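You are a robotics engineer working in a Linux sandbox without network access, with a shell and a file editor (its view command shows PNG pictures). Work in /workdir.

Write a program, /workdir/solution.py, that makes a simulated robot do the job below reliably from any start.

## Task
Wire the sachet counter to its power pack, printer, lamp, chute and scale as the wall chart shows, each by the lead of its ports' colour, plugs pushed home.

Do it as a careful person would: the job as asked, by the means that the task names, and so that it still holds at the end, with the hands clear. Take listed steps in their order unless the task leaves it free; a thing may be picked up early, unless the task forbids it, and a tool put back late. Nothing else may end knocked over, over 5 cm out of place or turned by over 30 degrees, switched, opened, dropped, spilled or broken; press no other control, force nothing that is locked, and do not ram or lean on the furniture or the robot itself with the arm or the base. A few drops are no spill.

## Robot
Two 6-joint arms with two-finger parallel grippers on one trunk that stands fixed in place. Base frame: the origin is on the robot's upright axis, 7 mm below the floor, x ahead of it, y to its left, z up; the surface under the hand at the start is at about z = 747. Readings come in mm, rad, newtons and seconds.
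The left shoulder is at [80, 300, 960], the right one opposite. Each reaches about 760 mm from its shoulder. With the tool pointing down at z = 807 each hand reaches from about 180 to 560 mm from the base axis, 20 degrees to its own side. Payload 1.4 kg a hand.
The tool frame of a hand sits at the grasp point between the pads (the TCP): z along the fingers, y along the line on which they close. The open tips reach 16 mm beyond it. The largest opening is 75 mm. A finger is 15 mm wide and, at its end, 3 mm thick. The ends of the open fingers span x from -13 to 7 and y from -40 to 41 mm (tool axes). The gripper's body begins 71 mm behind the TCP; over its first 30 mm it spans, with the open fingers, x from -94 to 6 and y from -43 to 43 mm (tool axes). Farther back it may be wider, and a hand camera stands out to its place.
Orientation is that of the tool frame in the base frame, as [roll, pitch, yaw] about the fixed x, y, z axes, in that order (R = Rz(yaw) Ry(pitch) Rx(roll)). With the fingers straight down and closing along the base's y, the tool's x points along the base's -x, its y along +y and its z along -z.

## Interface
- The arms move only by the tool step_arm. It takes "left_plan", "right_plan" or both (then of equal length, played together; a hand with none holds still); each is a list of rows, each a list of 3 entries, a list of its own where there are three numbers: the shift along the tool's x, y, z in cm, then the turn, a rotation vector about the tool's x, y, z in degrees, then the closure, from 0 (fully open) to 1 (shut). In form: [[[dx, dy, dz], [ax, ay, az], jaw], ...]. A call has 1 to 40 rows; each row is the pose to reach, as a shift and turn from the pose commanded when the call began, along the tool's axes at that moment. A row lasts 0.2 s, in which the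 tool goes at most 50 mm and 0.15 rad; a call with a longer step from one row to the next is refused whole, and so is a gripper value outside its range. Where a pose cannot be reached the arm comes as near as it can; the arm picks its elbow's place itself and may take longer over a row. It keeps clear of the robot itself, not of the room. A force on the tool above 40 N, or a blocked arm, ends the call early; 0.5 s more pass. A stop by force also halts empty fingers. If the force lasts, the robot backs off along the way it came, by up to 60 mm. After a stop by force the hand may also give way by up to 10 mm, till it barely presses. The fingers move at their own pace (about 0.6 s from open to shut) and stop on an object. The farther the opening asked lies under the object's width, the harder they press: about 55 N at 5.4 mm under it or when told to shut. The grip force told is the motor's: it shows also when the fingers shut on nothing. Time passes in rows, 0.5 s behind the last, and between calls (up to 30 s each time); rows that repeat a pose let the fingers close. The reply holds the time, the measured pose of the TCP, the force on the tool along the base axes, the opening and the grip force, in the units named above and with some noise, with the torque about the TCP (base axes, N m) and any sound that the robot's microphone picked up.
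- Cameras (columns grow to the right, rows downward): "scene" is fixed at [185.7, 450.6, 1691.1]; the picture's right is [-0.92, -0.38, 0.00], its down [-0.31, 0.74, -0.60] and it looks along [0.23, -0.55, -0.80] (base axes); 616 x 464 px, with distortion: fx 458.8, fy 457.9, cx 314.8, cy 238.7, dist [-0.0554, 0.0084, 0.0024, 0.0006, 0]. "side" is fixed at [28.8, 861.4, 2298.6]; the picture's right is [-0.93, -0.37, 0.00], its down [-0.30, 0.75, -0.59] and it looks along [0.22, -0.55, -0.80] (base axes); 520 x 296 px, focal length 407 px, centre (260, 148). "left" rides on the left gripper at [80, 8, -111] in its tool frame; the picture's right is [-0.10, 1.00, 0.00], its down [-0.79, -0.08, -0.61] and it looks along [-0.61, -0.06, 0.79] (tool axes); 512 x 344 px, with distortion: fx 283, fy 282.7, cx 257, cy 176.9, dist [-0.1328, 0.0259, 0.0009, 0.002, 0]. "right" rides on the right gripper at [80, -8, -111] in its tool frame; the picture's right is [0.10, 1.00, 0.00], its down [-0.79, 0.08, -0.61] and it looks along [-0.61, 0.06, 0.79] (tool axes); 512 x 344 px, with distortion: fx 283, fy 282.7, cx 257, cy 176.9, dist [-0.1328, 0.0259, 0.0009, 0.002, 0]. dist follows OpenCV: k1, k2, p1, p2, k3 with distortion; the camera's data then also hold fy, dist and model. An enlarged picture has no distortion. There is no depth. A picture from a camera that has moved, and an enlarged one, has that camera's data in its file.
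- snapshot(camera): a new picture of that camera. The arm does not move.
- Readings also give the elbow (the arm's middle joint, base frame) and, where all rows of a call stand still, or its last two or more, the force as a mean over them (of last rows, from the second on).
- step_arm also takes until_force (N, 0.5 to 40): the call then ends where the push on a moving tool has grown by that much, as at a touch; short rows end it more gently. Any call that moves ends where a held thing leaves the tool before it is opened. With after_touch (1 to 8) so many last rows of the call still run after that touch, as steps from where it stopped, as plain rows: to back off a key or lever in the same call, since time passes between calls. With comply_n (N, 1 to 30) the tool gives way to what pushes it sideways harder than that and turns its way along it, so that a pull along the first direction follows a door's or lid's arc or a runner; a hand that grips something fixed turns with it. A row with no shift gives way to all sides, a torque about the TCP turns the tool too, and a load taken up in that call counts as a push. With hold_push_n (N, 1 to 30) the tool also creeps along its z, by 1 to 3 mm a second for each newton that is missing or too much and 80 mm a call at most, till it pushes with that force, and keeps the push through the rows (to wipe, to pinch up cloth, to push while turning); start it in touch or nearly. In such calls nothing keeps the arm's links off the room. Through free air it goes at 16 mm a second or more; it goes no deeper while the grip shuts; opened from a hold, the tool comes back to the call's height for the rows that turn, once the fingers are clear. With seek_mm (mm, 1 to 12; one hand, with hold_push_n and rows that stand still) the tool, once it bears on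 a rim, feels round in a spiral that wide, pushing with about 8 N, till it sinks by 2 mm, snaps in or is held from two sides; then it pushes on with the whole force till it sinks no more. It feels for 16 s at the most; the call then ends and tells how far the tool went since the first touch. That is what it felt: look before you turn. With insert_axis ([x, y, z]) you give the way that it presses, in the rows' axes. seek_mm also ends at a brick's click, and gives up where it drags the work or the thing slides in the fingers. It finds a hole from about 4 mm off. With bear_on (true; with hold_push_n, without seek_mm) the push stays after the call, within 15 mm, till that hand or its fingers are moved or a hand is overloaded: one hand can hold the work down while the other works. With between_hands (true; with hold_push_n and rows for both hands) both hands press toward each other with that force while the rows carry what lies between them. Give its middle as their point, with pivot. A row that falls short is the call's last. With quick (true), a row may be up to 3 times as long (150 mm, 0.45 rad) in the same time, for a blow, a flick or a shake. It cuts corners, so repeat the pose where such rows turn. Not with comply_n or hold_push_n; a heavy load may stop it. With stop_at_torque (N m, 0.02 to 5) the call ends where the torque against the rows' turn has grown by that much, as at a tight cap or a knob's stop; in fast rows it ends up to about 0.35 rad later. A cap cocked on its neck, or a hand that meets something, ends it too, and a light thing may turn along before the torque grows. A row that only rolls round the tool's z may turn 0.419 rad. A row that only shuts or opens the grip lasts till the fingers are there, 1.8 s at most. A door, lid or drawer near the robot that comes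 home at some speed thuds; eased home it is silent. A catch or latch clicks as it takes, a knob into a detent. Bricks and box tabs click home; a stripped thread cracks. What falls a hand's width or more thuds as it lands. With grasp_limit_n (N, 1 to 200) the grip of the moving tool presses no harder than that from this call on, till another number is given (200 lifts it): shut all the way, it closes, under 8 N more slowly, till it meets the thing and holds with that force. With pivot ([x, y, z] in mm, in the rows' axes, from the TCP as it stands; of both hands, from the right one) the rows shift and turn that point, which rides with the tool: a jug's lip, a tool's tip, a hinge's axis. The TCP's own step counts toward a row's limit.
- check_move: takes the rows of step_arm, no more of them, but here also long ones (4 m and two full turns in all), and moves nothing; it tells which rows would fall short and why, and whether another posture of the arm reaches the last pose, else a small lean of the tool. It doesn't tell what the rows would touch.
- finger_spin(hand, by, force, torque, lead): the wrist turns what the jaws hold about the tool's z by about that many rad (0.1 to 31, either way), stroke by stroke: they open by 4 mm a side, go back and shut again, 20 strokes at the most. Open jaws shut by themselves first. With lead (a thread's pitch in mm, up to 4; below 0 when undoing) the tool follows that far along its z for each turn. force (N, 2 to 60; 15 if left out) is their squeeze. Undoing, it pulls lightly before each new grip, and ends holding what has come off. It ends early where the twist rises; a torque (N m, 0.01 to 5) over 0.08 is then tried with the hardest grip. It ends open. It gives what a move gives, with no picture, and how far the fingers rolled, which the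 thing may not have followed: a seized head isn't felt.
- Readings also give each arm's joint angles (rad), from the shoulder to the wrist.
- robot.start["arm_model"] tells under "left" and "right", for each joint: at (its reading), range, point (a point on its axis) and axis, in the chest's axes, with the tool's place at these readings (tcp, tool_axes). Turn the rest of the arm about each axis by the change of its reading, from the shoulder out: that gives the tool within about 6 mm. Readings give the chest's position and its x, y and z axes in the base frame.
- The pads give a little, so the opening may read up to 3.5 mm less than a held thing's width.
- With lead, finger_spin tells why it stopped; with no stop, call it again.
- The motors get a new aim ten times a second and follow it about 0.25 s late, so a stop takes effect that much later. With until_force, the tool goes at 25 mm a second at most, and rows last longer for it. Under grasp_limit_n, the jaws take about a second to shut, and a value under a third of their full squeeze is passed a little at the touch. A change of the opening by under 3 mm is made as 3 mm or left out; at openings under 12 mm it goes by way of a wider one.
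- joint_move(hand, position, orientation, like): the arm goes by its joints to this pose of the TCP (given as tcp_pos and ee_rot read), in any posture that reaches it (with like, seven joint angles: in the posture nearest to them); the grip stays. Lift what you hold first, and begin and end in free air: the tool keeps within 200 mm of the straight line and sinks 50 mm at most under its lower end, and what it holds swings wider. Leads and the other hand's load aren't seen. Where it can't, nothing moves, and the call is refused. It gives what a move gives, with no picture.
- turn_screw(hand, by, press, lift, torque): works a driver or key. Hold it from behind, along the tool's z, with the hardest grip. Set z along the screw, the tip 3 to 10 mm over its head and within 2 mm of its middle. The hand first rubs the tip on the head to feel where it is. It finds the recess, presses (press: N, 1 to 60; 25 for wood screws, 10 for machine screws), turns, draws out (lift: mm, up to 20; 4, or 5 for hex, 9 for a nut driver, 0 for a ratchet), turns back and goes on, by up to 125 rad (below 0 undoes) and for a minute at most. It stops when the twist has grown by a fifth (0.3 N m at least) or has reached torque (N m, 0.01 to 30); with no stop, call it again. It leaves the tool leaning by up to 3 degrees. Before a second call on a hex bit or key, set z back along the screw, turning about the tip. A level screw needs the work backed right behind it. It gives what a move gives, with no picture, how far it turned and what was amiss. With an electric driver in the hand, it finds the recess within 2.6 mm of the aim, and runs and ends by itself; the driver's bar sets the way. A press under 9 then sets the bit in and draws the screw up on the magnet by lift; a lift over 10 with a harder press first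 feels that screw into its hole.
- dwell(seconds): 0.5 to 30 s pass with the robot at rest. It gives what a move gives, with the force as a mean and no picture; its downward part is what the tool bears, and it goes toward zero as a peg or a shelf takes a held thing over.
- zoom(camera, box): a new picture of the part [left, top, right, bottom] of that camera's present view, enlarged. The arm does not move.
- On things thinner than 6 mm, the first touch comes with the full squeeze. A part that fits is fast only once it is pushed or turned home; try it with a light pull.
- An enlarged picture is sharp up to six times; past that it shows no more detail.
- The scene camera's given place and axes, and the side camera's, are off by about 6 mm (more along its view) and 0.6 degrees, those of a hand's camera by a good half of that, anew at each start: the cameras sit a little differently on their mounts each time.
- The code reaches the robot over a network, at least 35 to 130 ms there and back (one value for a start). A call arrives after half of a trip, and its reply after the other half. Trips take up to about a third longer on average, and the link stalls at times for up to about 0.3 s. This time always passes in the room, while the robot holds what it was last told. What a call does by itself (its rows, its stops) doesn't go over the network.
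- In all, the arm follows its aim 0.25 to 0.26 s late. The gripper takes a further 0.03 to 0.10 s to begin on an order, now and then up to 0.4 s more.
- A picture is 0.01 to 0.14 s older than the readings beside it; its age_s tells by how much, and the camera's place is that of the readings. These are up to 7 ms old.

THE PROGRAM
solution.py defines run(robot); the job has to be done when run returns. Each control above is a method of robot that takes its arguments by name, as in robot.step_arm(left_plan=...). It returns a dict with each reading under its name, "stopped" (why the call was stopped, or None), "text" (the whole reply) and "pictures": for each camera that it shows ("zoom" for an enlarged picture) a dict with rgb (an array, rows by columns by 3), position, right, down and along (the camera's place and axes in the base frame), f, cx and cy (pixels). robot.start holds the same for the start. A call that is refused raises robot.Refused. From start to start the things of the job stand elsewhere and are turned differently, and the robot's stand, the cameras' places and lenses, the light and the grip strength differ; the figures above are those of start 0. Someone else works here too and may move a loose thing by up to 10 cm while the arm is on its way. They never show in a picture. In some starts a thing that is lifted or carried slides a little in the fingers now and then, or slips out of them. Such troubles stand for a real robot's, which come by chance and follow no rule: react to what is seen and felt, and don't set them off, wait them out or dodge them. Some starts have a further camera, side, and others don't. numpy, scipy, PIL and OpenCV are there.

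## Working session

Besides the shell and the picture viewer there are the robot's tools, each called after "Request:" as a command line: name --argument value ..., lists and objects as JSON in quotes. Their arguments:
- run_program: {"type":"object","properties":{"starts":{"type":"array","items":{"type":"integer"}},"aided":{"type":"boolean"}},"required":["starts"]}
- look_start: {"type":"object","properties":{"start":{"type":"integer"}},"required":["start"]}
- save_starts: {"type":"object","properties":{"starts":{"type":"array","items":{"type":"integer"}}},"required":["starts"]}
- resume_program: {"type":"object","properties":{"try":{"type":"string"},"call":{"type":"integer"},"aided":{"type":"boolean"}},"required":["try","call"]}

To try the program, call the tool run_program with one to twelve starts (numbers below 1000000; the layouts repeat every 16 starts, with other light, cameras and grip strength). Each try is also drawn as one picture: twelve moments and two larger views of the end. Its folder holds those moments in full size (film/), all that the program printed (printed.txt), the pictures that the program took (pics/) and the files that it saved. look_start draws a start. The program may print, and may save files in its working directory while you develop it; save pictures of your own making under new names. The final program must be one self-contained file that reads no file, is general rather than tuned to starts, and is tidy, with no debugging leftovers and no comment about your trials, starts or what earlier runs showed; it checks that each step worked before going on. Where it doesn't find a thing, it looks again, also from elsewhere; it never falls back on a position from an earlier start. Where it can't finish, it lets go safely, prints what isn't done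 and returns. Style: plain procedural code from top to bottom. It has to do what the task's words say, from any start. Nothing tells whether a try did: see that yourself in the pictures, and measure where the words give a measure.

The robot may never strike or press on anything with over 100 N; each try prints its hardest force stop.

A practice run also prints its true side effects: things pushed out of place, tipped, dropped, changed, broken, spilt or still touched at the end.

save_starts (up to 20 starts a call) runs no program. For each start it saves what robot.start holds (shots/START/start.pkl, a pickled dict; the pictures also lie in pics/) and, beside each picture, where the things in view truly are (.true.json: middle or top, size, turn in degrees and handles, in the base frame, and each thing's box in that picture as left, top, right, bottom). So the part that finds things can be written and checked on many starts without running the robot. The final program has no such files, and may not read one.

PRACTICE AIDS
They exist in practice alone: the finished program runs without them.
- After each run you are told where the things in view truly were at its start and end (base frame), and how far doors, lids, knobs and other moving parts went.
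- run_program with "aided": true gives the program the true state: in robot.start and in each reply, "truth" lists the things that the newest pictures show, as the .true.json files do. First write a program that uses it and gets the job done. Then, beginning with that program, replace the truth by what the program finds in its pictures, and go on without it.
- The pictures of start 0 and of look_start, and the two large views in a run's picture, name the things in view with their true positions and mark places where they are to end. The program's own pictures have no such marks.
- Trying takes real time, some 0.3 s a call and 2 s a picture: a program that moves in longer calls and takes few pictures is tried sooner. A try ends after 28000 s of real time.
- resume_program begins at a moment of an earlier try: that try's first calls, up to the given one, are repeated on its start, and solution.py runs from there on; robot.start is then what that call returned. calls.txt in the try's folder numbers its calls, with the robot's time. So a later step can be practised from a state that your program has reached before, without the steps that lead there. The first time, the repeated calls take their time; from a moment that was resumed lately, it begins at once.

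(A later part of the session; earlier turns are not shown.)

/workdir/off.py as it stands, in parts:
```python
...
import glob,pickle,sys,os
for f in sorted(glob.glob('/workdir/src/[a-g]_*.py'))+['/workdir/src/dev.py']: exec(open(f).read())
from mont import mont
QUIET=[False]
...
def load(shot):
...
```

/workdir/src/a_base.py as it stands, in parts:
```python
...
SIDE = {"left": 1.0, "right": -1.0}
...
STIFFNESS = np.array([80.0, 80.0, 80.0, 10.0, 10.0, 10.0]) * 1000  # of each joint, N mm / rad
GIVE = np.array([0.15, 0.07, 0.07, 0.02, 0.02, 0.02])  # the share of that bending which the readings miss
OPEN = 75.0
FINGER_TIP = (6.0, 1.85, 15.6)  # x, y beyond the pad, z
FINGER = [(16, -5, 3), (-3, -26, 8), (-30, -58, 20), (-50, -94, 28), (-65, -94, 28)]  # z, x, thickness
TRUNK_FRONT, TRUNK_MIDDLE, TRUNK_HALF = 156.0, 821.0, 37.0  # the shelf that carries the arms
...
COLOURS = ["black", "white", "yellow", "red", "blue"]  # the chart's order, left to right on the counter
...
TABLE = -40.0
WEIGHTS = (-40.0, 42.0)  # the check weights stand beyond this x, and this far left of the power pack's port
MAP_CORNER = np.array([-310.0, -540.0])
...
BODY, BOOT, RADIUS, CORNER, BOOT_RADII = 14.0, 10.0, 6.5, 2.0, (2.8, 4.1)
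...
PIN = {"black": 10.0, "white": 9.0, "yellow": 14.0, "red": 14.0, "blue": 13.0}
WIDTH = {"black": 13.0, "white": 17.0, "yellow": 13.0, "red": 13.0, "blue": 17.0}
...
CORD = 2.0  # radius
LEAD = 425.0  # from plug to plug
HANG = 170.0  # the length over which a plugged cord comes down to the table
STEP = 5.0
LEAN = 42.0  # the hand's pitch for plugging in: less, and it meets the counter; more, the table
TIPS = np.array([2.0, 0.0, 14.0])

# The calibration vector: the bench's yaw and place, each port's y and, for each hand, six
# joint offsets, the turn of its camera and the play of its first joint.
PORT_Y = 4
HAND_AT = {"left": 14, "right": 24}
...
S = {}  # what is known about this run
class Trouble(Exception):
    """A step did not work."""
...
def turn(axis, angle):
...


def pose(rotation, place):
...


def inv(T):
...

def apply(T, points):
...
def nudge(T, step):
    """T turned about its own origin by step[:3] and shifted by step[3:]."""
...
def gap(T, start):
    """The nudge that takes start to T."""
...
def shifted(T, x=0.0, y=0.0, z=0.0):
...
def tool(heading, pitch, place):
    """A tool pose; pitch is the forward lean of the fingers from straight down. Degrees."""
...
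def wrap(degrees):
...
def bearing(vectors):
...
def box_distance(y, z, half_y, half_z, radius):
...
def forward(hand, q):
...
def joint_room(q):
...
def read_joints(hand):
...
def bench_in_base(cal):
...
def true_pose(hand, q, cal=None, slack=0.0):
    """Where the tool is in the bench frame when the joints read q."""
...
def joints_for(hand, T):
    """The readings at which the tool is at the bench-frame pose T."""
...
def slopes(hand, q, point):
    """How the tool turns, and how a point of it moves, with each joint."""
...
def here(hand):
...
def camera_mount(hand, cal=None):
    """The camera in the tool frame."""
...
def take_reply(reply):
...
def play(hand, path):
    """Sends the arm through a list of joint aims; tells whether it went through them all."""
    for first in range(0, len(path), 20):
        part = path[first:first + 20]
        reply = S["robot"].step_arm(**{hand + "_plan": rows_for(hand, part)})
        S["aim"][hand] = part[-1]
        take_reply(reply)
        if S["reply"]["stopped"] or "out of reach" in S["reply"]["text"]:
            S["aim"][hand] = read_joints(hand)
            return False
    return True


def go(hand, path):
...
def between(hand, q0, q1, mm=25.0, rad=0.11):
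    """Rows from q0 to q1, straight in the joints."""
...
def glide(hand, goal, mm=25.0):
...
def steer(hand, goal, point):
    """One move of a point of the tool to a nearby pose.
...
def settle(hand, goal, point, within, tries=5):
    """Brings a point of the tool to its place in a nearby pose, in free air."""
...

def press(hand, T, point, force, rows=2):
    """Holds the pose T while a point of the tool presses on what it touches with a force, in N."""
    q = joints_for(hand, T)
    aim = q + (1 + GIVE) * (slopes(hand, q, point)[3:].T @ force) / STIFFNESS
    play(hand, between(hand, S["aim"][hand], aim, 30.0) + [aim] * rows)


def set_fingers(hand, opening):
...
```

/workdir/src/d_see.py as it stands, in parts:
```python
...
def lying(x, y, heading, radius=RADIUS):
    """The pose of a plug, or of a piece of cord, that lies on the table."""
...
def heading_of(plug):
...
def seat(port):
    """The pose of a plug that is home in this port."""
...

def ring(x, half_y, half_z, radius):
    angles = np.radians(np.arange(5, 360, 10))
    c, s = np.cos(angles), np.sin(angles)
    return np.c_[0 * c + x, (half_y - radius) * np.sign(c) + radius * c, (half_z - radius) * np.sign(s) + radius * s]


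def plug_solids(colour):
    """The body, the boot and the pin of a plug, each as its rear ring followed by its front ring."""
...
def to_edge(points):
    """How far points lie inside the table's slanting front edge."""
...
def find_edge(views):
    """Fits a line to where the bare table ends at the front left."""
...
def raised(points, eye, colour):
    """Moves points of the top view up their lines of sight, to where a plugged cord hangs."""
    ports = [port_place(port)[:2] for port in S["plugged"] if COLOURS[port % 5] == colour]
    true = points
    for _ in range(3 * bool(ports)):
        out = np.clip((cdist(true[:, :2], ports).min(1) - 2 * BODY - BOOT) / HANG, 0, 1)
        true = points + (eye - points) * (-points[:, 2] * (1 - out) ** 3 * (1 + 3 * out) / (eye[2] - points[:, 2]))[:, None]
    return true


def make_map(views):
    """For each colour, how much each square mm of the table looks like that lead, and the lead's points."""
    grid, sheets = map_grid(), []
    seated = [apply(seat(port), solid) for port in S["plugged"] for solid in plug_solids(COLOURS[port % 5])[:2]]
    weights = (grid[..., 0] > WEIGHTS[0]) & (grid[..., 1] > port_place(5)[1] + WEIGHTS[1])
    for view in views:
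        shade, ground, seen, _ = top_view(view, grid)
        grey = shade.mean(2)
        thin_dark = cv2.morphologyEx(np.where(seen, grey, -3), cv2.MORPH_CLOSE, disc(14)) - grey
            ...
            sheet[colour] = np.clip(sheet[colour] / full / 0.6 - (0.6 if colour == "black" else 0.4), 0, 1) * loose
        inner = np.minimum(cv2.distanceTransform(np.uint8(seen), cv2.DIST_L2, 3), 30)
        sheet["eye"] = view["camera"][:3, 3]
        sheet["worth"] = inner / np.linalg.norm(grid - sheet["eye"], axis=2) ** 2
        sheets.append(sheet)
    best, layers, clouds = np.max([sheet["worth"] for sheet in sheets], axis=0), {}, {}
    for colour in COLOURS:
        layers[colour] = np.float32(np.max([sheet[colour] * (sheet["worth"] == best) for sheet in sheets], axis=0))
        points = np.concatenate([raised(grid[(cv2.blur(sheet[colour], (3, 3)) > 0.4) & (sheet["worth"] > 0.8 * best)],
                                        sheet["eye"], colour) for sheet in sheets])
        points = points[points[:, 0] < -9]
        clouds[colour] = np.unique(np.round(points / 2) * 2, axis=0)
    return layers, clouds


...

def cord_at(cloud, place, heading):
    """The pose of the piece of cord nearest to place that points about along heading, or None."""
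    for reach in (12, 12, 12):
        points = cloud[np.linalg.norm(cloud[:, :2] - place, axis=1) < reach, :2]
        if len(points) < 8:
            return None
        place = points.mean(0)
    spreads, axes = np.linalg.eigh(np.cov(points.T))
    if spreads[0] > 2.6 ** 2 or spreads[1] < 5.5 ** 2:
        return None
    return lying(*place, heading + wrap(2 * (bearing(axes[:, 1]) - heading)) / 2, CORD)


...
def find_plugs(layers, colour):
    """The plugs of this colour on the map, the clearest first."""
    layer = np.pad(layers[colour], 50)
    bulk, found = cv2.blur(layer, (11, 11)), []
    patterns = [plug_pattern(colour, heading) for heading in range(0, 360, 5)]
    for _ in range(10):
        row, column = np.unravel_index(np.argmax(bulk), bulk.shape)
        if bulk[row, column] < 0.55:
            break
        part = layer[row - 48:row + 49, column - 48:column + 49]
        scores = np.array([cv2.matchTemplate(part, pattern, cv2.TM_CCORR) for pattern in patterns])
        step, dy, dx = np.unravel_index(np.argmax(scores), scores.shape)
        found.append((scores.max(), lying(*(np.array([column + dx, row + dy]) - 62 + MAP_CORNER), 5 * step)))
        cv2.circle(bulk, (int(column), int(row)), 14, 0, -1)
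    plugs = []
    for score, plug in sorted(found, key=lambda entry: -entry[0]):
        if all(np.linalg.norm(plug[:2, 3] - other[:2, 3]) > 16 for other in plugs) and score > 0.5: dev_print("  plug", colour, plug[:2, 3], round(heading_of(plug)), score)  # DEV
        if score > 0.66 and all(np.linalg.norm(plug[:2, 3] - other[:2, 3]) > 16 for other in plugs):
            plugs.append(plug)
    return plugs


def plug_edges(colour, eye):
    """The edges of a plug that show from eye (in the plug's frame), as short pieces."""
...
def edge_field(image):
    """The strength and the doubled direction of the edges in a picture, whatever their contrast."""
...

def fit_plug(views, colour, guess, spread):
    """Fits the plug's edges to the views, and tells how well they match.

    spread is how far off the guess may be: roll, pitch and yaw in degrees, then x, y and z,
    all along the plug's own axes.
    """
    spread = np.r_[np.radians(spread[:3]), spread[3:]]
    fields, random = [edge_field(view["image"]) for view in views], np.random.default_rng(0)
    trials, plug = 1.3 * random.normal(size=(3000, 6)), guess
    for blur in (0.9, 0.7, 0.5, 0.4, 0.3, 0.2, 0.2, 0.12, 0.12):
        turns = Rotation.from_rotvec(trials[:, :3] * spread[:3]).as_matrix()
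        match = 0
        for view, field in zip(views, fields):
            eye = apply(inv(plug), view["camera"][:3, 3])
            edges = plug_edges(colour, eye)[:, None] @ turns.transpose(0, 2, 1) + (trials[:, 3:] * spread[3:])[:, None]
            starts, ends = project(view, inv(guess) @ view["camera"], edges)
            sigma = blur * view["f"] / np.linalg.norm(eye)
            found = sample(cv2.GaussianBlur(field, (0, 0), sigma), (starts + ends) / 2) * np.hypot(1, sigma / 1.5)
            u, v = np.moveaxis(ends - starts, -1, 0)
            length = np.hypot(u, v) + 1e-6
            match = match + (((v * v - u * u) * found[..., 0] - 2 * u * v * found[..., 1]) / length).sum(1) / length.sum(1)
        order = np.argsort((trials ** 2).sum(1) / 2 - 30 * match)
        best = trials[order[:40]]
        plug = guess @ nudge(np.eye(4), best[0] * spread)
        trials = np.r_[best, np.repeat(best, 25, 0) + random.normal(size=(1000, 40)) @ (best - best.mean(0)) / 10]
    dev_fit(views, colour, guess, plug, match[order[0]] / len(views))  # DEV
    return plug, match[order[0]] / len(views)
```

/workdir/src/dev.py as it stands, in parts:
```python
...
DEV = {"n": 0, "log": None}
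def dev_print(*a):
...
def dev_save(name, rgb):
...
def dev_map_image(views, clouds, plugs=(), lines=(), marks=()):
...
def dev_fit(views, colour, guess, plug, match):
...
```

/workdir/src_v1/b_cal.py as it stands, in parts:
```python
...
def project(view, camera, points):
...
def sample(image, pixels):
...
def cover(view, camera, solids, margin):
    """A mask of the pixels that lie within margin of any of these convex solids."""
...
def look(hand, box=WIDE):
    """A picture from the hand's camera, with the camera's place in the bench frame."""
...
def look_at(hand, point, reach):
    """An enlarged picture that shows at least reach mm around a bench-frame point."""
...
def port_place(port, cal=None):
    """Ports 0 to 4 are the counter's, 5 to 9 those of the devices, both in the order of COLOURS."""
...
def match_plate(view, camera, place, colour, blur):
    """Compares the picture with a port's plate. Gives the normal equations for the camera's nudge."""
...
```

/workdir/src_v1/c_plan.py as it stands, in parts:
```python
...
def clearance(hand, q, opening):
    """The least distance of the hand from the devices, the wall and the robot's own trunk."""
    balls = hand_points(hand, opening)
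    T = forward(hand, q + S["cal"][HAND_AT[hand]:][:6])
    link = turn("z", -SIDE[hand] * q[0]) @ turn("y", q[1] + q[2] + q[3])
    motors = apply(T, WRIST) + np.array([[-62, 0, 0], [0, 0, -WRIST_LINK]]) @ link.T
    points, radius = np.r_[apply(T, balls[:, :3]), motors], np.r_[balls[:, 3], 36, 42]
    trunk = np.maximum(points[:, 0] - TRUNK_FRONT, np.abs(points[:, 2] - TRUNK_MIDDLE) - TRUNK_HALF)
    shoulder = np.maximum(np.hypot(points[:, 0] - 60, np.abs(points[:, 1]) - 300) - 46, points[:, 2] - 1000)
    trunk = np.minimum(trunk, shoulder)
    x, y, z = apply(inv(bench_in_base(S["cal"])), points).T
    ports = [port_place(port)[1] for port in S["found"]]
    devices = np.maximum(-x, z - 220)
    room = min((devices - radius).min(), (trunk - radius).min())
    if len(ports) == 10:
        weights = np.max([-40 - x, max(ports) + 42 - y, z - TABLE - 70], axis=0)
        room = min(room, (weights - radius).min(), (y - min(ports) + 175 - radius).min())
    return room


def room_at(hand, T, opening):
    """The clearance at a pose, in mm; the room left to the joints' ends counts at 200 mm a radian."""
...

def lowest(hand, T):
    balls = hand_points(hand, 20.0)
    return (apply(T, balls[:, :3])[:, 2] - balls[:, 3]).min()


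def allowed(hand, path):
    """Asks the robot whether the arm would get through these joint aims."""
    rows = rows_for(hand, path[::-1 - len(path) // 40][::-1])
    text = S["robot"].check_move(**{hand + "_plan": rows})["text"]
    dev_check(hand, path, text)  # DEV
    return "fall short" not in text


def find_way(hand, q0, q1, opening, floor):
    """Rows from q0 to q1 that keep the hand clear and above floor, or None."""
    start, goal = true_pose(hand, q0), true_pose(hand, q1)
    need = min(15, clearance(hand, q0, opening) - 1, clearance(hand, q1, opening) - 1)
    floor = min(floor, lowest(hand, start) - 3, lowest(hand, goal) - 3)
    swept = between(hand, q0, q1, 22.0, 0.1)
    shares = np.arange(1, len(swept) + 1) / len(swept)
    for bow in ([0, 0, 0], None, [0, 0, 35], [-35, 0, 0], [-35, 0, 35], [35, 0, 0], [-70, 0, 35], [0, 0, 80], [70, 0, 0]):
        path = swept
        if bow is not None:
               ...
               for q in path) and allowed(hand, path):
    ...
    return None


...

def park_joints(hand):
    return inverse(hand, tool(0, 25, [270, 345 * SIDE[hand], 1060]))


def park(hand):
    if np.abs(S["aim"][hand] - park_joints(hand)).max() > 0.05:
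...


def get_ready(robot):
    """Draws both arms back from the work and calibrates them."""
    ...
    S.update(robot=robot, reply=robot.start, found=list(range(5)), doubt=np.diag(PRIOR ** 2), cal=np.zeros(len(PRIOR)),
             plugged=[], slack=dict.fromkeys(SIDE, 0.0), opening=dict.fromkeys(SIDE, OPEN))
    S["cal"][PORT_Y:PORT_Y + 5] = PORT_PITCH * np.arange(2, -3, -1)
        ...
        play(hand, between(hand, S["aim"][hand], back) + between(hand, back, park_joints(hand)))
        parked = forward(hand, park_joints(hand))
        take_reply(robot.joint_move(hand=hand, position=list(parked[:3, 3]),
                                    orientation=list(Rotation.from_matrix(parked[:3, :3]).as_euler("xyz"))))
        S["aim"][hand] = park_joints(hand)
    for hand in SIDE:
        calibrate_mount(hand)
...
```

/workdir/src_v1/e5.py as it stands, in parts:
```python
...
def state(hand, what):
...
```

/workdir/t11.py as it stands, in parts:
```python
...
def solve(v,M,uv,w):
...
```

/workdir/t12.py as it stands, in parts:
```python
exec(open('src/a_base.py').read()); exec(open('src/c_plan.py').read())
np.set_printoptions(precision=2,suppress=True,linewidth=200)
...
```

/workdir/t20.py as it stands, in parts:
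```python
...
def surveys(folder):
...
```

View /workdir/v/m.png

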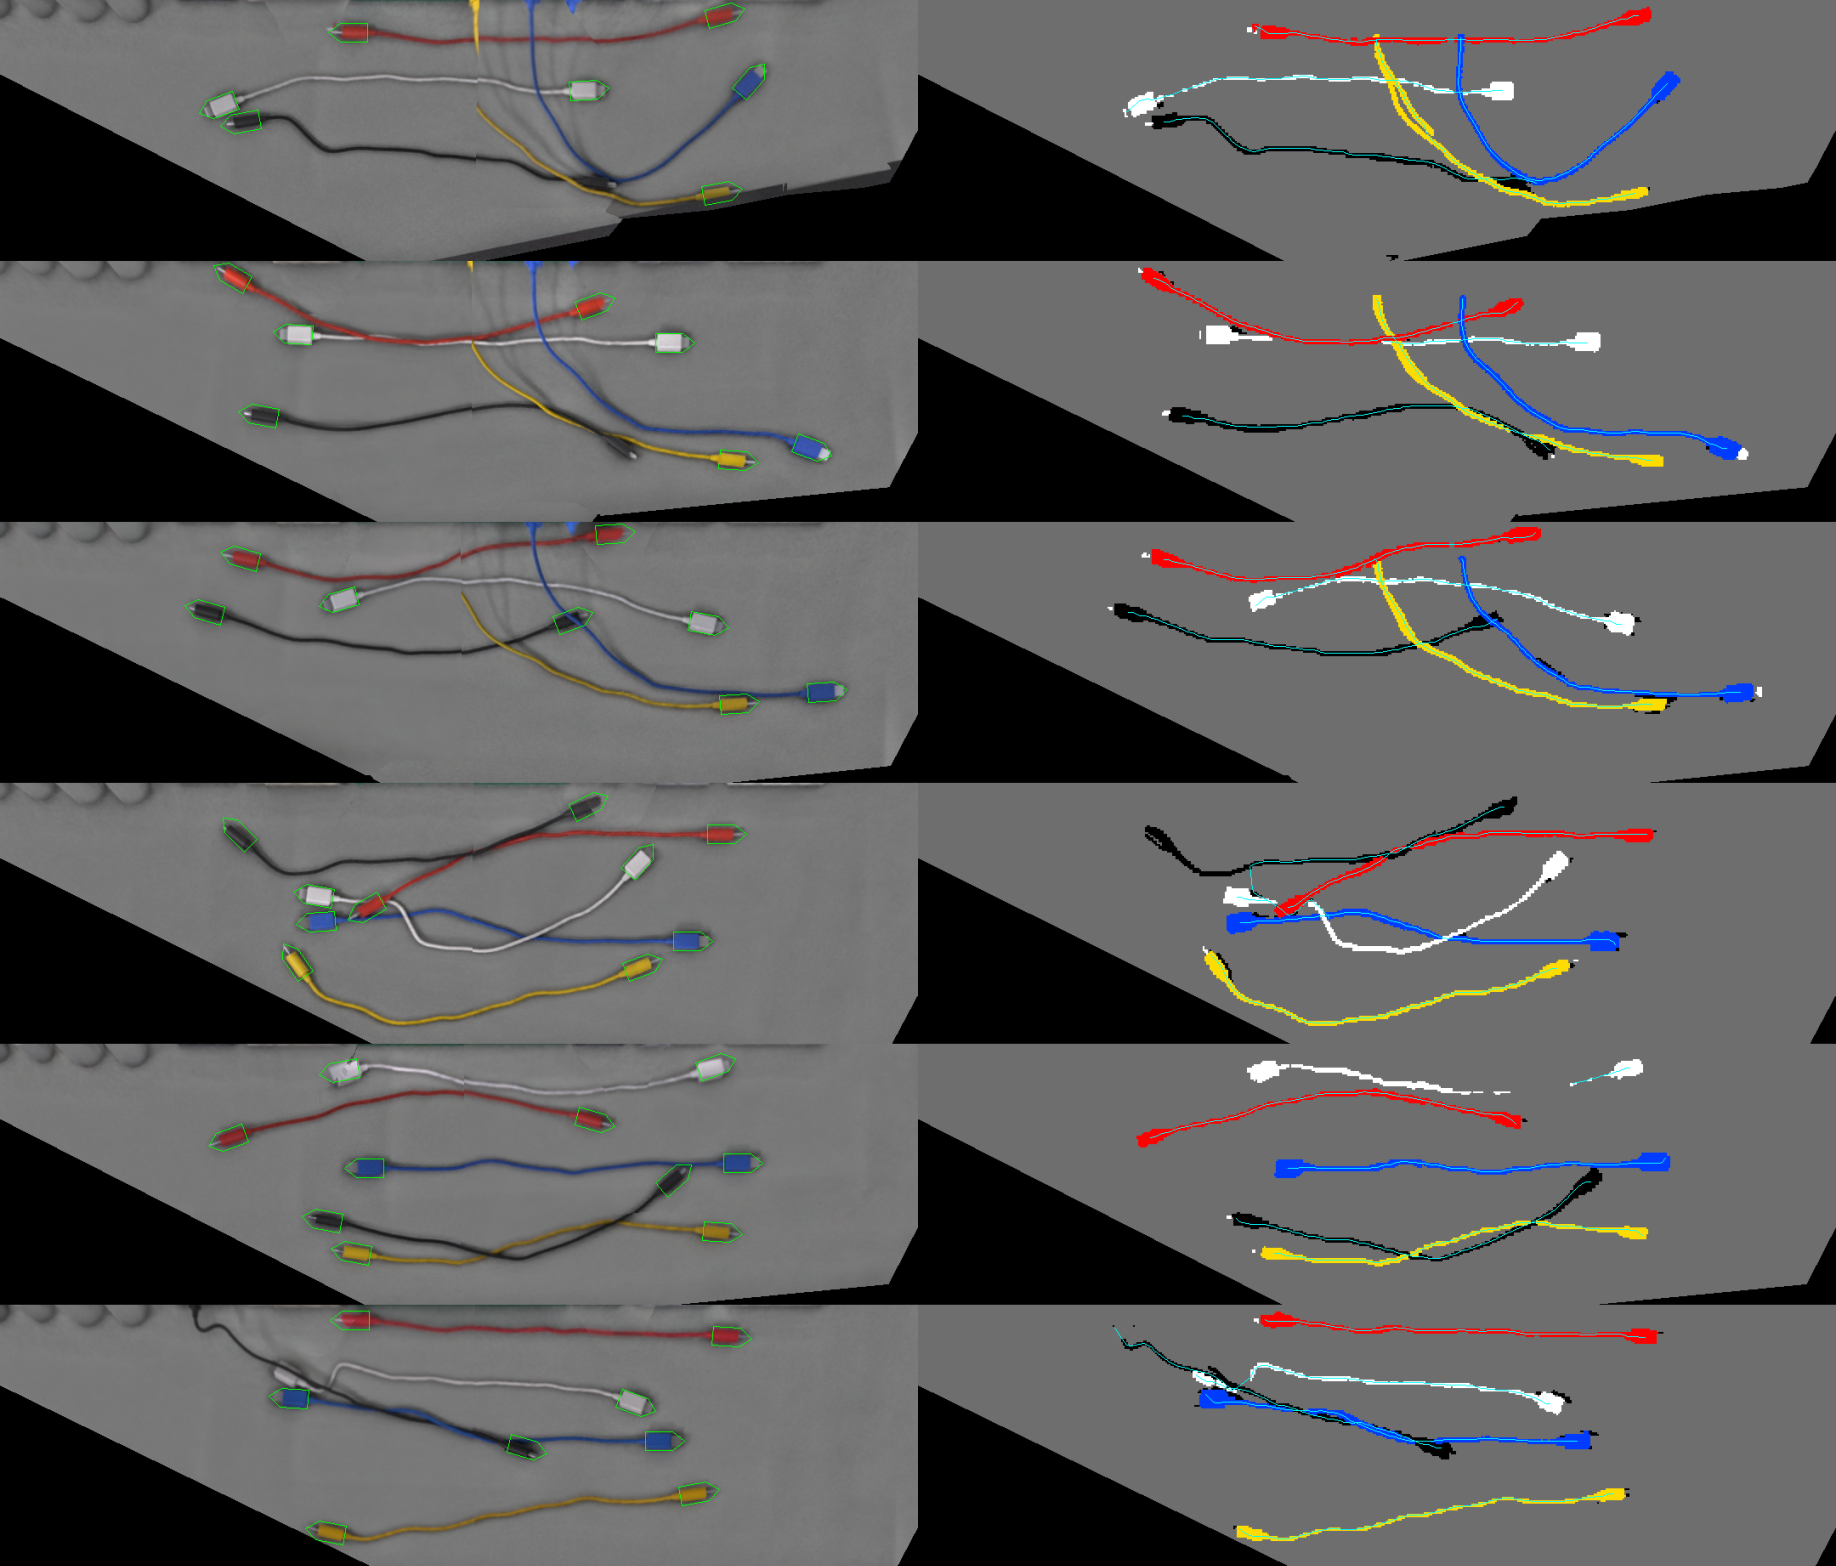

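```bash
cd /workdir; python3 - <<'EOF'
p='src/d_see.py'; s=open(p).read()
a=s.index('        points = np.concatenate([raised('); b=s.index('def cord_at(')
s=s[:a]+'''        points = np.concatenate([raised(grid[solid_parts(sheet[colour], colour) & (sheet["worth"] > 0.8 * best)],
                                        sheet["eye"], colour) for sheet in sheets])
        clouds[colour] = np.unique(np.round(points / 2) * 2, axis=0)
    return layers, clouds


def trace(cloud, start, end=None):
    """The middle line of a lead in steps of STEP mm, from start to end, or as far as it is seen."""
    points = np.r_[[start], np.unique(cloud[:, :2], axis=0), [start if end is None else end]]
    spans = cdist(points, points)
    cost, before = dijkstra(np.where(spans < 200, 0.1 + spans + spans ** 2 / 3, 0), indices=0, return_predecessors=True)
    before, followed = np.maximum(before, 0), np.zeros(len(points))
    for point in np.argsort(cost):
        span = spans[point, before[point]]
        followed[point] = followed[before[point]] + min(span, 10 - span)
    chain = [np.argmax(followed) if end is None else len(points) - 1]
    while chain[0]:
        chain.insert(0, before[chain[0]])
    near = np.exp(-(spans[chain] / 6) ** 2)
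    line = near @ points / near.sum(1, keepdims=True)
    run = np.r_[0, np.cumsum(np.linalg.norm(np.diff(line, axis=0), axis=1))]
    return np.array([np.interp(np.arange(0, run[-1] + 1, STEP), run, part) for part in line.T]).T


'''+s[b:]
s=s.replace('''def make_map(views):''','''def solid_parts(layer, colour):
    """Where a layer clearly shows its lead, without specks of shadow and glints."""
    mask = cv2.blur(layer, (3, 3)) > (0.55 if colour == "black" else 0.25)
    mask[:, -6:] = False
    _, labels, stats, _ = cv2.connectedComponentsWithStats(np.uint8(mask))
    return mask & (stats[labels, cv2.CC_STAT_AREA] > (90 if colour == "black" else 30))


def make_map(views):''')
s=s.replace('''other[:2, 3]) > 16 for other in plugs):
            plugs.append''','''other[:2, 3]) > 26 for other in plugs):
            plugs.append''')
s=s.replace('''-points[:, 2] * (1 - out)''','''-points[:, 2] * (1 - out)''').replace("/ HANG, 0, 1)","/ HANG[colour], 0, 1)")
open(p,'w').write(s)
p='src/a_base.py'; s=open(p).read()
s=s.replace('''HANG = 170.0  #''','''HANG = {"black": 80.0, "white": 80.0, "yellow": 170.0, "red": 170.0, "blue": 170.0}  #''')
s=s.replace('''def press(hand, T, point, force, rows=2):
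    """Holds the pose T while a point of the tool presses on what it touches with a force, in N."""
    q = joints_for(hand, T)
    aim = q + (1 + GIVE) * (slopes(hand, q, point)[3:].T @ force) / STIFFNESS
    play(hand, between(hand, S["aim"][hand], aim, 30.0) + [aim] * rows)
''','''def pressing(hand, T, point, force):
    """The joint aims that hold the pose T while a point of the tool presses with a force, in N."""
    q = joints_for(hand, T)
    return q + (1 + GIVE) * (slopes(hand, q, point)[3:].T @ force) / STIFFNESS


def press(hand, T, point, force, rows=2):
    q = joints_for(hand, T)
    strain = pressing(hand, T, point, force) - q
    aim = q + strain * STRAIN / max(STRAIN, np.abs(strain).max())
    go(hand, between(hand, S["aim"][hand], aim, 18.0) + [aim] * rows)
''')
s=s.replace('''OPEN = 75.0
''','''STRAIN = 0.44  # a joint that stays farther from its aim counts as blocked, rad
OPEN = 75.0
''')
open(p,'w').write(s)

p='src/c_plan.py'; s=open(p).read()
s=s.replace('''weights = np.max([-40 - x, max(ports) + 42 - y, z - TABLE - 70], axis=0)''','''weights = np.max([WEIGHTS[0] - x, max(ports) + WEIGHTS[1] - y, z - TABLE - 70], axis=0)''')
a=s.index('def lowest('); b=s.index('def allowed(')
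s=s[:b]+'''def distance_to(T, opening, points):
    """How far bench-frame points stay from the fingers, and from the gap between them, at the pose T."""
    x, y, z = apply(inv(T), points).T
    depth, front, thick = np.array(FINGER[::-1]).T
    sides = [x - 6.5, 0.67 * (np.interp(z, depth, front) - x), np.abs(y) - opening / 2 - np.interp(z, depth, thick), z - 16]
    return np.max(sides, axis=0).min(initial=50.0)


'''+s[b:]
a=s.index('def find_way('); b=s.index('def park_joints(')
s=s[:a]+'''def find_way(hand, q0, q1, tether):
    """Rows from q0 to q1 that keep the hand clear, above the plugs and within a cord's reach, or None."""
    start, goal, opening = true_pose(hand, q0), true_pose(hand, q1), max(S["opening"][hand], 17.0)

    def margins(q):
        T = true_pose(hand, q)
        slack = tether[1] - np.linalg.norm(T[:3, 3] - tether[0]) if tether else 0
        return np.array([200 * joint_room(q) - 4, clearance(hand, q, opening) - 15, lowest(hand, T) - 20, slack])

    need = np.minimum(0, np.minimum(margins(q0), margins(q1))) - 2
    swept = between(hand, q0, q1, 22.0, 0.1)
    shares = np.arange(1, len(swept) + 1) / len(swept)
    for bow in ([0, 0, 0], None, [0, 0, 35], [-35, 0, 0], [-35, 0, 35], [35, 0, 0], [-70, 0, 35], [0, 0, 80], [70, 0, 0], [35, 0, 130]):
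        path = swept
        if bow is not None:
            places = [start[:3, 3] * (1 - t) + goal[:3, 3] * t + np.sin(np.pi * t) * np.array(bow) for t in shares]
            path = [joints_for(hand, pose(true_pose(hand, q)[:3, :3], place)) for q, place in zip(swept, places)]
        if all((margins(q) > need).all() for q in path) and allowed(hand, path):
            return [q for a, b in zip([q0] + path, path) for q in between(hand, a, b, 35.0, 0.14)]
    return None


def travel(hand, goal, tether=None):
    path = find_way(hand, S["aim"][hand], joints_for(hand, goal), tether)
    if path is None:
        raise Trouble("no clear way for the %s arm" % hand)
    go(hand, path + path[-1:])


def best_pose(hand, poses, need=8):
    """The first of these poses that leaves the arm enough room, or else the roomiest."""
    return max(poses, key=lambda T: min(need, room_at(hand, T, S["opening"][hand])))


'''+s[b:]
a=s.index('def park(hand)'); b=s.index('def get_ready(')
s=s[:a]+'''def reset_aim(hand):
    """Commands the parked pose outright, since a stop leaves the command at a place that is not told."""
    parked = forward(hand, park_joints(hand))
    take_reply(S["robot"].joint_move(hand=hand, position=list(parked[:3, 3]),
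                                     orientation=list(Rotation.from_matrix(parked[:3, :3]).as_euler("xyz"))))
    S["aim"][hand] = park_joints(hand)
    S["stopped"].discard(hand)


def park(hand):
    if np.abs(S["aim"][hand] - park_joints(hand)).max() > 0.05:
        travel(hand, true_pose(hand, park_joints(hand)))
    if hand in S["stopped"]:
        reset_aim(hand)


def make_way_for(hand):
    park("left" if hand == "right" else "right")


'''+s[b:]
s=s.replace('''        parked = forward(hand, park_joints(hand))
        take_reply(robot.joint_move(hand=hand, position=list(parked[:3, 3]),
                                    orientation=list(Rotation.from_matrix(parked[:3, :3]).as_euler("xyz"))))
        S["aim"][hand] = park_joints(hand)
''','''        reset_aim(hand)
''').replace('''plugged=[], slack''','''plugged=[], tried=[], stopped=set(), edge=np.array([0, 0, np.inf]),
             slack''')
open(p,'w').write(s)
p='src/a_base.py'; s=open(p).read()
s=s.replace('''            S["aim"][hand] = read_joints(hand)
            return False''','''            S["aim"][hand] = read_joints(hand)
            S["stopped"].add(hand)
            return False''')
open(p,'w').write(s)
EOF
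cat > src/e_grip.py <<'EOF'
# ---------------------------------------------------------------- taking and laying down

def grip_pose(pitch, along, roll=0, flip=0, radius=RADIUS, opening=0.0):
    """The tool in the frame of a thing that lies on the table, with the open fingers touching the table."""
    lean, tilt = np.radians(pitch), np.radians(roll)
    height = 6.5 * abs(np.sin(lean)) + 16 * np.cos(lean) - radius / np.cos(tilt) + (opening / 2 + 3) * abs(np.tan(tilt))
    return pose(turn("x", tilt), [along, 0, 0]) @ tool(flip, pitch, [0, 0, height])


def plugging_grip():
    return grip_pose(LEAN, -12.5)


def opening_for(colour, behind):
    """How far the fingers open to take a lead this far behind its plug."""
    return 15.0 if behind else WIDTH[colour] + 12


def above(T, height=LIFT):
    """A pose over T; a hand that leans aside draws back along that lean."""
    aside = T[:3, 1] * T[2, 1]
    return shifted(T, -height * aside[0], -height * aside[1], height)


def tether_of(colour, behind=0.0):
    """Where a lead is already plugged in, and how far from there the hand may carry it."""
    ports = [port for port in S["plugged"] if COLOURS[port % 5] == colour]
    return (cord_start(ports[0]), LEAD - behind - 65) if ports else None


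def apart_from(plug, colour, points):
    """The points that do not belong to this plug."""
    x, y, _ = apply(inv(plug), points).T
    return points[box_distance(x - PIN[colour] / 2, y, BODY + PIN[colour] / 2, WIDTH[colour] / 2, 1) > 2]


def free_room(colour, thing, behind, grip, clouds):
    """How far the other leads stay from a grasp."""
    others = [apart_from(thing, colour, clouds[other]) if other in ("black", "white") and not behind else clouds[other]
              for other in clouds if other != colour]
    return distance_to(thing @ grip, opening_for(colour, behind), np.concatenate(others))


def sight_plug(hand, colour, guess, spread, reach):
    """Takes a close picture of a plug; gives its pose and the line of sight."""
    view = look_at(hand, guess[:3, 3], reach)
    plug, match = fit_plug(view, colour, guess, spread)
    if match < 0.8:
        plug, match = max((plug, match), fit_plug(view, colour, guess, 2 * np.array(spread)), key=lambda fit: fit[1])
    if match < 0.6:
        raise Trouble("the %s plug is not where it was expected" % colour)
    ray = plug[:3, 3] - view["camera"][:3, 3]
    return plug, ray / np.linalg.norm(ray)


def find_again(move):
    """Looks from close by for the plug or piece of cord that is to be taken."""
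    hand, colour, thing = move["hand"], move["colour"], move["thing"]
    layers, clouds = make_map([look_at(hand, thing[:3, 3], 70)])
    found = [cord_at(clouds[colour], thing[:2, 3], heading_of(thing))] if move["behind"] else find_plugs(layers, colour)
    for now in found:
        if now is not None and np.linalg.norm(gap(now, thing) * [40, 40, 40, 1, 1, 1]) < 22:
            dev_print("  again", gap(now, thing)[2:5] * [57, 1, 1], free_room(colour, now, move["behind"], move["grip"], clouds))  # DEV
            if free_room(colour, now, move["behind"], move["grip"], clouds) < 0:
                raise Trouble("another lead is in the way of the %s one" % colour)
            return now
    raise Trouble("the %s lead has moved" % colour)


def check_held(hand, colour, behind=0.0):
    least, most = (0.9, 2 * CORD + 1) if behind else (WIDTH[colour] - 3.5, WIDTH[colour] + 1)
    if not least < S["reply"][hand + "_width"] < most:
        raise Trouble("the fingers do not hold the %s lead" % colour)


def pick_up(move, thing):
    """Lowers the fingers to the table around a thing, shuts and lifts them. Gives the thing in the tool frame."""
    hand, goal = move["hand"], thing @ move["grip"]
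    if room_at(hand, goal, S["opening"][hand]) < 0:
        raise Trouble("no room to take the %s lead" % move["colour"])
    settle(hand, above(goal, 16), TIPS, [1.8, 1.8, 4])
    steer(hand, shifted(goal, z=2), TIPS)
    settle(hand, shifted(goal, z=1), TIPS, [2, 2, 4], 2)
    press(hand, goal, TIPS, [0, 0, -5 if move["behind"] else -3.5])
    dev_print("  down", gap(here(hand), goal) * [57, 57, 57, 1, 1, 1])  # DEV
    set_fingers(hand, 0.0)
    along = apply(move["grip"] @ inv(here(hand)), thing[:3, 3])[0]
    dev_print("  shut", S["reply"][hand + "_width"], along)  # DEV
    check_held(hand, move["colour"], move["behind"])
    glide(hand, above(goal), 14)
    check_held(hand, move["colour"], move["behind"])
    return inv(move["grip"]) @ pose(np.eye(3), [along, 0, 0])


def shift_lead(move):
    """Takes a plug, or the cord behind it, from above and lays it where it is easier to get at."""
    hand, opening = move["hand"], opening_for(move["colour"], move["behind"])
    S["opening"][hand] = opening
    travel(hand, above(move["thing"] @ move["grip"]))
    pick_up(move, find_again(move))
    goal = move["target"] @ move["grip"]
    travel(hand, above(goal), tether_of(move["colour"], move["behind"]))
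    glide(hand, above(goal, 14), 14)
    settle(hand, goal, TIPS, [8, 8, 3], 2)
    dev_print("  laid", gap(here(hand), goal) * [57, 57, 57, 1, 1, 1], S["reply"][hand + "_width"])  # DEV
    set_fingers(hand, opening)
    glide(hand, above(goal), 20)


# ---------------------------------------------------------------- plugging in

def sight_port(hand, port, plug):
    """Where this hand finds the port's seat, judged by the plates around it. plug hides a part of them."""
    view = look_at(hand, port_place(port), 70)
    solids = [apply(seat(other), solid) for other in S["plugged"] for solid in plug_solids(COLOURS[other % 5])[:2]]
    solids += [apply(plug, solid) for solid in plug_solids(COLOURS[port % 5])]
    view["free"] *= 1 - cover(view, view["camera"], solids, 1.5)
    arm = np.eye(6)
    arm[3:, :3] = np.cross(np.eye(3), port_place(port) - view["camera"][:3, 3]).T
    prior, camera = arm.T @ np.diag(np.array([0.008, 0.008, 0.008, 3, 2, 2]) ** -2.0) @ arm, view["camera"]
    for blur in (3, 2, 2, 1, 1, 0, 0):
        plates = {other: match_plate(view, camera, port_place(other), COLOURS[other % 5], blur) for other in range(10)}
        plates = {other: plate for other, plate in plates.items()
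                  if plate and plate["quality"] > (0.25 if blur else 0.6) and (other % 5 or blur < 3)}
        share = {other: 1.0 if other == port else 0.2 for other in plates}
        H = prior + sum(share[other] * plate["H"] for other, plate in plates.items())
        b = sum(share[other] * plate["b"] for other, plate in plates.items()) - prior @ gap(camera, view["camera"])
        camera = nudge(camera, np.linalg.solve(H, b))
    dev_print("  port", port, gap(view["camera"] @ inv(camera) @ seat(port), seat(port))[3:], {k: round(p["quality"], 2) for k, p in plates.items()})  # DEV
    return view["camera"] @ inv(camera) @ seat(port)


def push_home(hand, home, tip, pin, shove):
    """Pushes a plug that touches its port, harder and harder, till it snaps in. Tells whether it did."""
    depths, snapped = [], False
    for force in (5, 9, 13, 17, 21, 25, 25):
        short = apply(home, tip)[0] - apply(here(hand), tip)[0]
        depths.append(pin - short)
        if snapped or (force > 13 and depths[-1] < 2.5):
            break
        press(hand, shifted(home, x=min(5 - short, 2)), tip, [force, 0, 0], 4)
        snapped = "snap" in S["reply"]["text"]
        dev_print("  push", force, apply(here(hand), tip) - apply(home, tip) + [pin, 0, 0], turn("z", -S["cal"][0]) @ S["reply"][hand + "_wrist_force"], gap(here(hand), home)[:3] * 57)  # DEV
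        if S["reply"][hand + "_width"] < 2 * RADIUS - 3.5 or apply(here(hand), tip)[0] > apply(home, tip)[0] + 8:
            break
    if shove and not snapped and depths[-1] > 3:
        hard = pressing(hand, home, tip, [33, 0, 0])
        go(hand, between(hand, S["aim"][hand], hard, 45, 0.14) + between(hand, hard, S["aim"][hand], 45, 0.14))
        snapped = "snap" in S["reply"]["text"]
    press(hand, shifted(home, *(apply(here(hand), tip) - apply(home, tip))), tip, [1, 0, 0], 1)
    return snapped


def leave_port(hand, port):
    S["plugged"] = sorted({*S["plugged"], port})
    set_fingers(hand, opening_for(COLOURS[port % 5], 0))
    glide(hand, shifted(here(hand), x=-25, z=45), 14)


def plug_in(move):
    """Takes a plug from behind and pushes it into its port."""
    hand, colour, port, grip = move["hand"], move["colour"], move["port"], move["grip"]
    S["opening"][hand] = opening_for(colour, 0)
    travel(hand, best_pose(hand, [above(move["thing"] @ grip_pose(pitch, -13), 50 + pitch) for pitch in (15, 25, 35, LEAN)]))
    first, steep = sight_plug(hand, colour, find_again(move), [0.1, 2, 4, 2.5, 1.5, 0.1], 30)
    travel(hand, above(first @ grip, 26))
    plug, flat = sight_plug(hand, colour, first, [3, 3, 1.5, 0.1, 2, 3.5], 26)
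    along = np.linalg.lstsq(np.c_[flat, steep], first[:3, 3] - plug[:3, 3], rcond=None)[0][0]
    held = pick_up(move, pose(turn("z", np.radians(heading_of(plug))), plug[:3, 3] + flat * np.clip(along, -7, 7)))
    travel(hand, shifted(seat(port) @ grip, x=-55, z=24), tether_of(colour))
    glide(hand, shifted(seat(port) @ inv(held), x=-34, z=-2), 10)
    for attempt in range(6):
        check_held(hand, colour)
        plug, _ = sight_plug(hand, colour, here(hand) @ held, [1.5, 3, 0.8, 1, 0.5, 1.5], 19)
        held = inv(here(hand)) @ plug
        dev_print("  held", gap(grip @ held, np.eye(4)) * [57, 57, 57, 1, 1, 1], S["reply"][hand + "_width"])  # DEV
        home, tip = sight_port(hand, port, plug) @ inv(held), apply(held, [BODY + PIN[colour], 0, 0])
        if apply(home, KNUCKLE)[0] > 0 or np.abs(gap(grip @ held, np.eye(4))[:3]).max() > 0.2:
            raise Trouble("the %s plug sits askew in the fingers" % colour)
        settle(hand, shifted(home, x=-PIN[colour] - 3), tip, [2, 0.9, 0.9])
        steer(hand, shifted(home, x=-PIN[colour] + 2), tip)
        dev_print("  touch", apply(here(hand), tip) - apply(home, tip) + [PIN[colour], 0, 0])  # DEV
        check_held(hand, colour)
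        if push_home(hand, home, tip, PIN[colour], attempt > 0):
            return leave_port(hand, port)
        glide(hand, shifted(home, x=-PIN[colour] - 20), 7)
        dev_print("  back", apply(here(hand), tip) - apply(home, tip) + [PIN[colour], 0, 0])  # DEV
        if apply(here(hand), tip)[0] > apply(home, tip)[0] - PIN[colour] + 3:
            push_home(hand, home, tip, PIN[colour], True)
            return leave_port(hand, port)
    raise Trouble("the %s plug does not go in" % colour)


def hands_for(port):
    """The hands that can plug into this port, the nearer one first."""
    home = seat(port) @ plugging_grip()
    able = [hand for hand in SIDE if joint_room(joints_for(hand, home)) > 0.15 and room_at(hand, shifted(home, x=-30), 17.0) > 5]
    return sorted(able, key=lambda hand: abs(joints_for(hand, home)[0]))


def sight_seated(hand, port):
    """Looks at a port from above. Gives its seat and how far the plug stands out of it, or None without a plug."""
    y = port_place(port)[1]
    S["opening"][hand] = opening_for(COLOURS[port % 5], 0)
    travel(hand, best_pose(hand, [tool(0, pitch, [x, y, 70]) for pitch, x in ((0, -108), (12, -95), (25, -80), (LEAN, -60))]))
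    home = sight_port(hand, port, seat(port))
    view = look_at(hand, home[:3, 3], 32)
    fits = [fit_plug(view, COLOURS[port % 5], shifted(home, x=-out), [0.5, 1, 1, 1.2, 0.4, 0.3]) for out in (0, 3, 6, 9)]
    plug, match = max(fits, key=lambda fit: fit[1])
    dev_print("seated", port, home[0, 3] - plug[0, 3], [round(fit[1], 2) for fit in fits])  # DEV
    return home, home[0, 3] - plug[0, 3] if match > 0.6 else None


def push_again(hand, port, home, out):
    """Grips a plug that stands out of its port and pushes it home."""
    colour, grip = COLOURS[port % 5], plugging_grip()
    travel(hand, shifted(home @ grip, x=-out - 20, z=35))
    settle(hand, shifted(home @ grip, x=-out - 4, z=16), TIPS, [2, 1.5, 3])
    settle(hand, shifted(home @ grip, x=-out), TIPS, [2, 1.2, 1.5])
    set_fingers(hand, 0.0)
    check_held(hand, colour)
    push_home(hand, home @ grip, apply(inv(grip), [BODY + PIN[colour], 0, 0]), PIN[colour], True)
    leave_port(hand, port)


def check_port(port):
    """Makes sure that a plug is home, and forgets it if it has come out. Tells whether it is home."""
    hand = hands_for(port)[0]
    make_way_for(hand)
    home, out = sight_seated(hand, port)
    if out is not None and out > 1.8:
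        push_again(hand, port, home, out)
        home, out = sight_seated(hand, port)
    if out is None:
        S["plugged"].remove(port)
    return out is not None and out <= 1.8


def let_go(hand):
    """After a mishap: puts down what the hand holds, opens it and draws it back."""
    if np.abs(S["aim"][hand] - park_joints(hand)).max() < 0.05:
        return
    now, width = here(hand), S["reply"][hand + "_width"]
    x, _, z = apply(now, TIPS)
    stops = [now]
    if S["opening"][hand] == 0 and width > 0.9 and z > TABLE + 15 and x < -2 * BODY - 2:
        stops += [shifted(now, x=min(0, -75 - x)), shifted(now, x=min(0, -75 - x), z=TABLE + 4 - z)]
    stops = [now] + [T for T in stops if room_at(hand, T, width) > 0]
    for T in stops:
        play(hand, between(hand, S["aim"][hand], joints_for(hand, T), 15.0))
    set_fingers(hand, max(S["opening"][hand], width + 12))
    rise = best_pose(hand, [shifted(above(stops[-1], np.clip(40 - lowest(hand, stops[-1]), 10, 75)), x=x) for x in (0, -25, 25)])
    play(hand, between(hand, S["aim"][hand], joints_for(hand, rise), 15.0))


EOF
cat > src/f_plan.py <<'EOF'
# ---------------------------------------------------------------- choosing the next move

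def survey(first):
    """Pictures of the whole table, from both hands in turn."""
    views = []
    for hand in sorted(SIDE, key=lambda hand: hand != first):
        make_way_for(hand)
        S["opening"][hand] = 0.0
        y = 200 * SIDE[hand] - 10
        near = [tool(0, pitch, [x, y, 195]) for pitch in (-12, 0, 15) for x in range(-280, -150, 10)]
        near = [T for T in near if apply(bench_in_base(S["cal"]) @ T, camera_mount(hand)[:3, 3])[0] > TRUNK_FRONT + 10]
        far = [tool(0, pitch, [-160, y, 195]) for pitch in (0, 10, 20)]
        for poses in (far, near) if hand == first else (near, far):
            travel(hand, best_pose(hand, poses))
            views += [look(hand, box) for box in ((0, 0, 300, 202), (212, 0, 512, 202))]
    return views


def on_table(places):
    return np.c_[places, np.full(len(places), TABLE + 5)]


def loose_ends(colour, layers, clouds):
    """The ends of a lead that are still to be plugged in. Adds the lead's hidden parts to its cloud."""
    ports = sorted((port for port in range(10) if COLOURS[port % 5] == colour), key=lambda port: port_place(port)[1])
    free = [port for port in ports if port not in S["plugged"]]
    if not free or len(clouds[colour]) < 30:
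        return []
    plugs = find_plugs(layers, colour)[:len(free)]
    known = [plug[:2, 3] for plug in plugs] + [cord_start(port)[:2] for port in ports if port not in free]
    middle = clouds[colour][len(clouds[colour]) // 2, :2]
    line = trace(clouds[colour], *(known or [trace(clouds[colour], middle)[-1]]))
    hidden = max(0.0, LEAD - STEP * len(line) - BODY * (2 - len(free))) * len(known[:1])
    lines = [line, line[::-1]] if plugs else [line[::-1], line]
    ends = [{"colour": colour, "plug": plug, "line": line, "hidden": hidden * (plug is None)}
            for plug, line, _ in zip(plugs + [None, None], lines, free)]
    for end, port in zip(sorted(ends, key=lambda end: end["line"][0, 1]), free):
        end["port"] = port
    clouds[colour] = np.concatenate([clouds[colour], on_table(line), *[apply(plug, plug_solids(colour)[2]) for plug in plugs]])
    return ends


def openness(places):
    """How far places are from the table's edges and from under the robot's trunk."""
    ahead = apply(bench_in_base(S["cal"]), on_table(places))[:, 0] - TRUNK_FRONT - 30
    return np.min([to_edge(places), ahead, places[:, 0] - MAP_CORNER[0], places[:, 1] - MAP_CORNER[1] - 50], axis=0)


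def plan_spots():
    """A grid of places and headings for laying a plug down, and how surely each hand can take it there."""
    grid = np.stack(np.meshgrid(np.arange(-230.0, -35, 20), np.arange(-460.0, 401, 25), np.arange(-180.0, 180, 20), indexing="ij"), -1)
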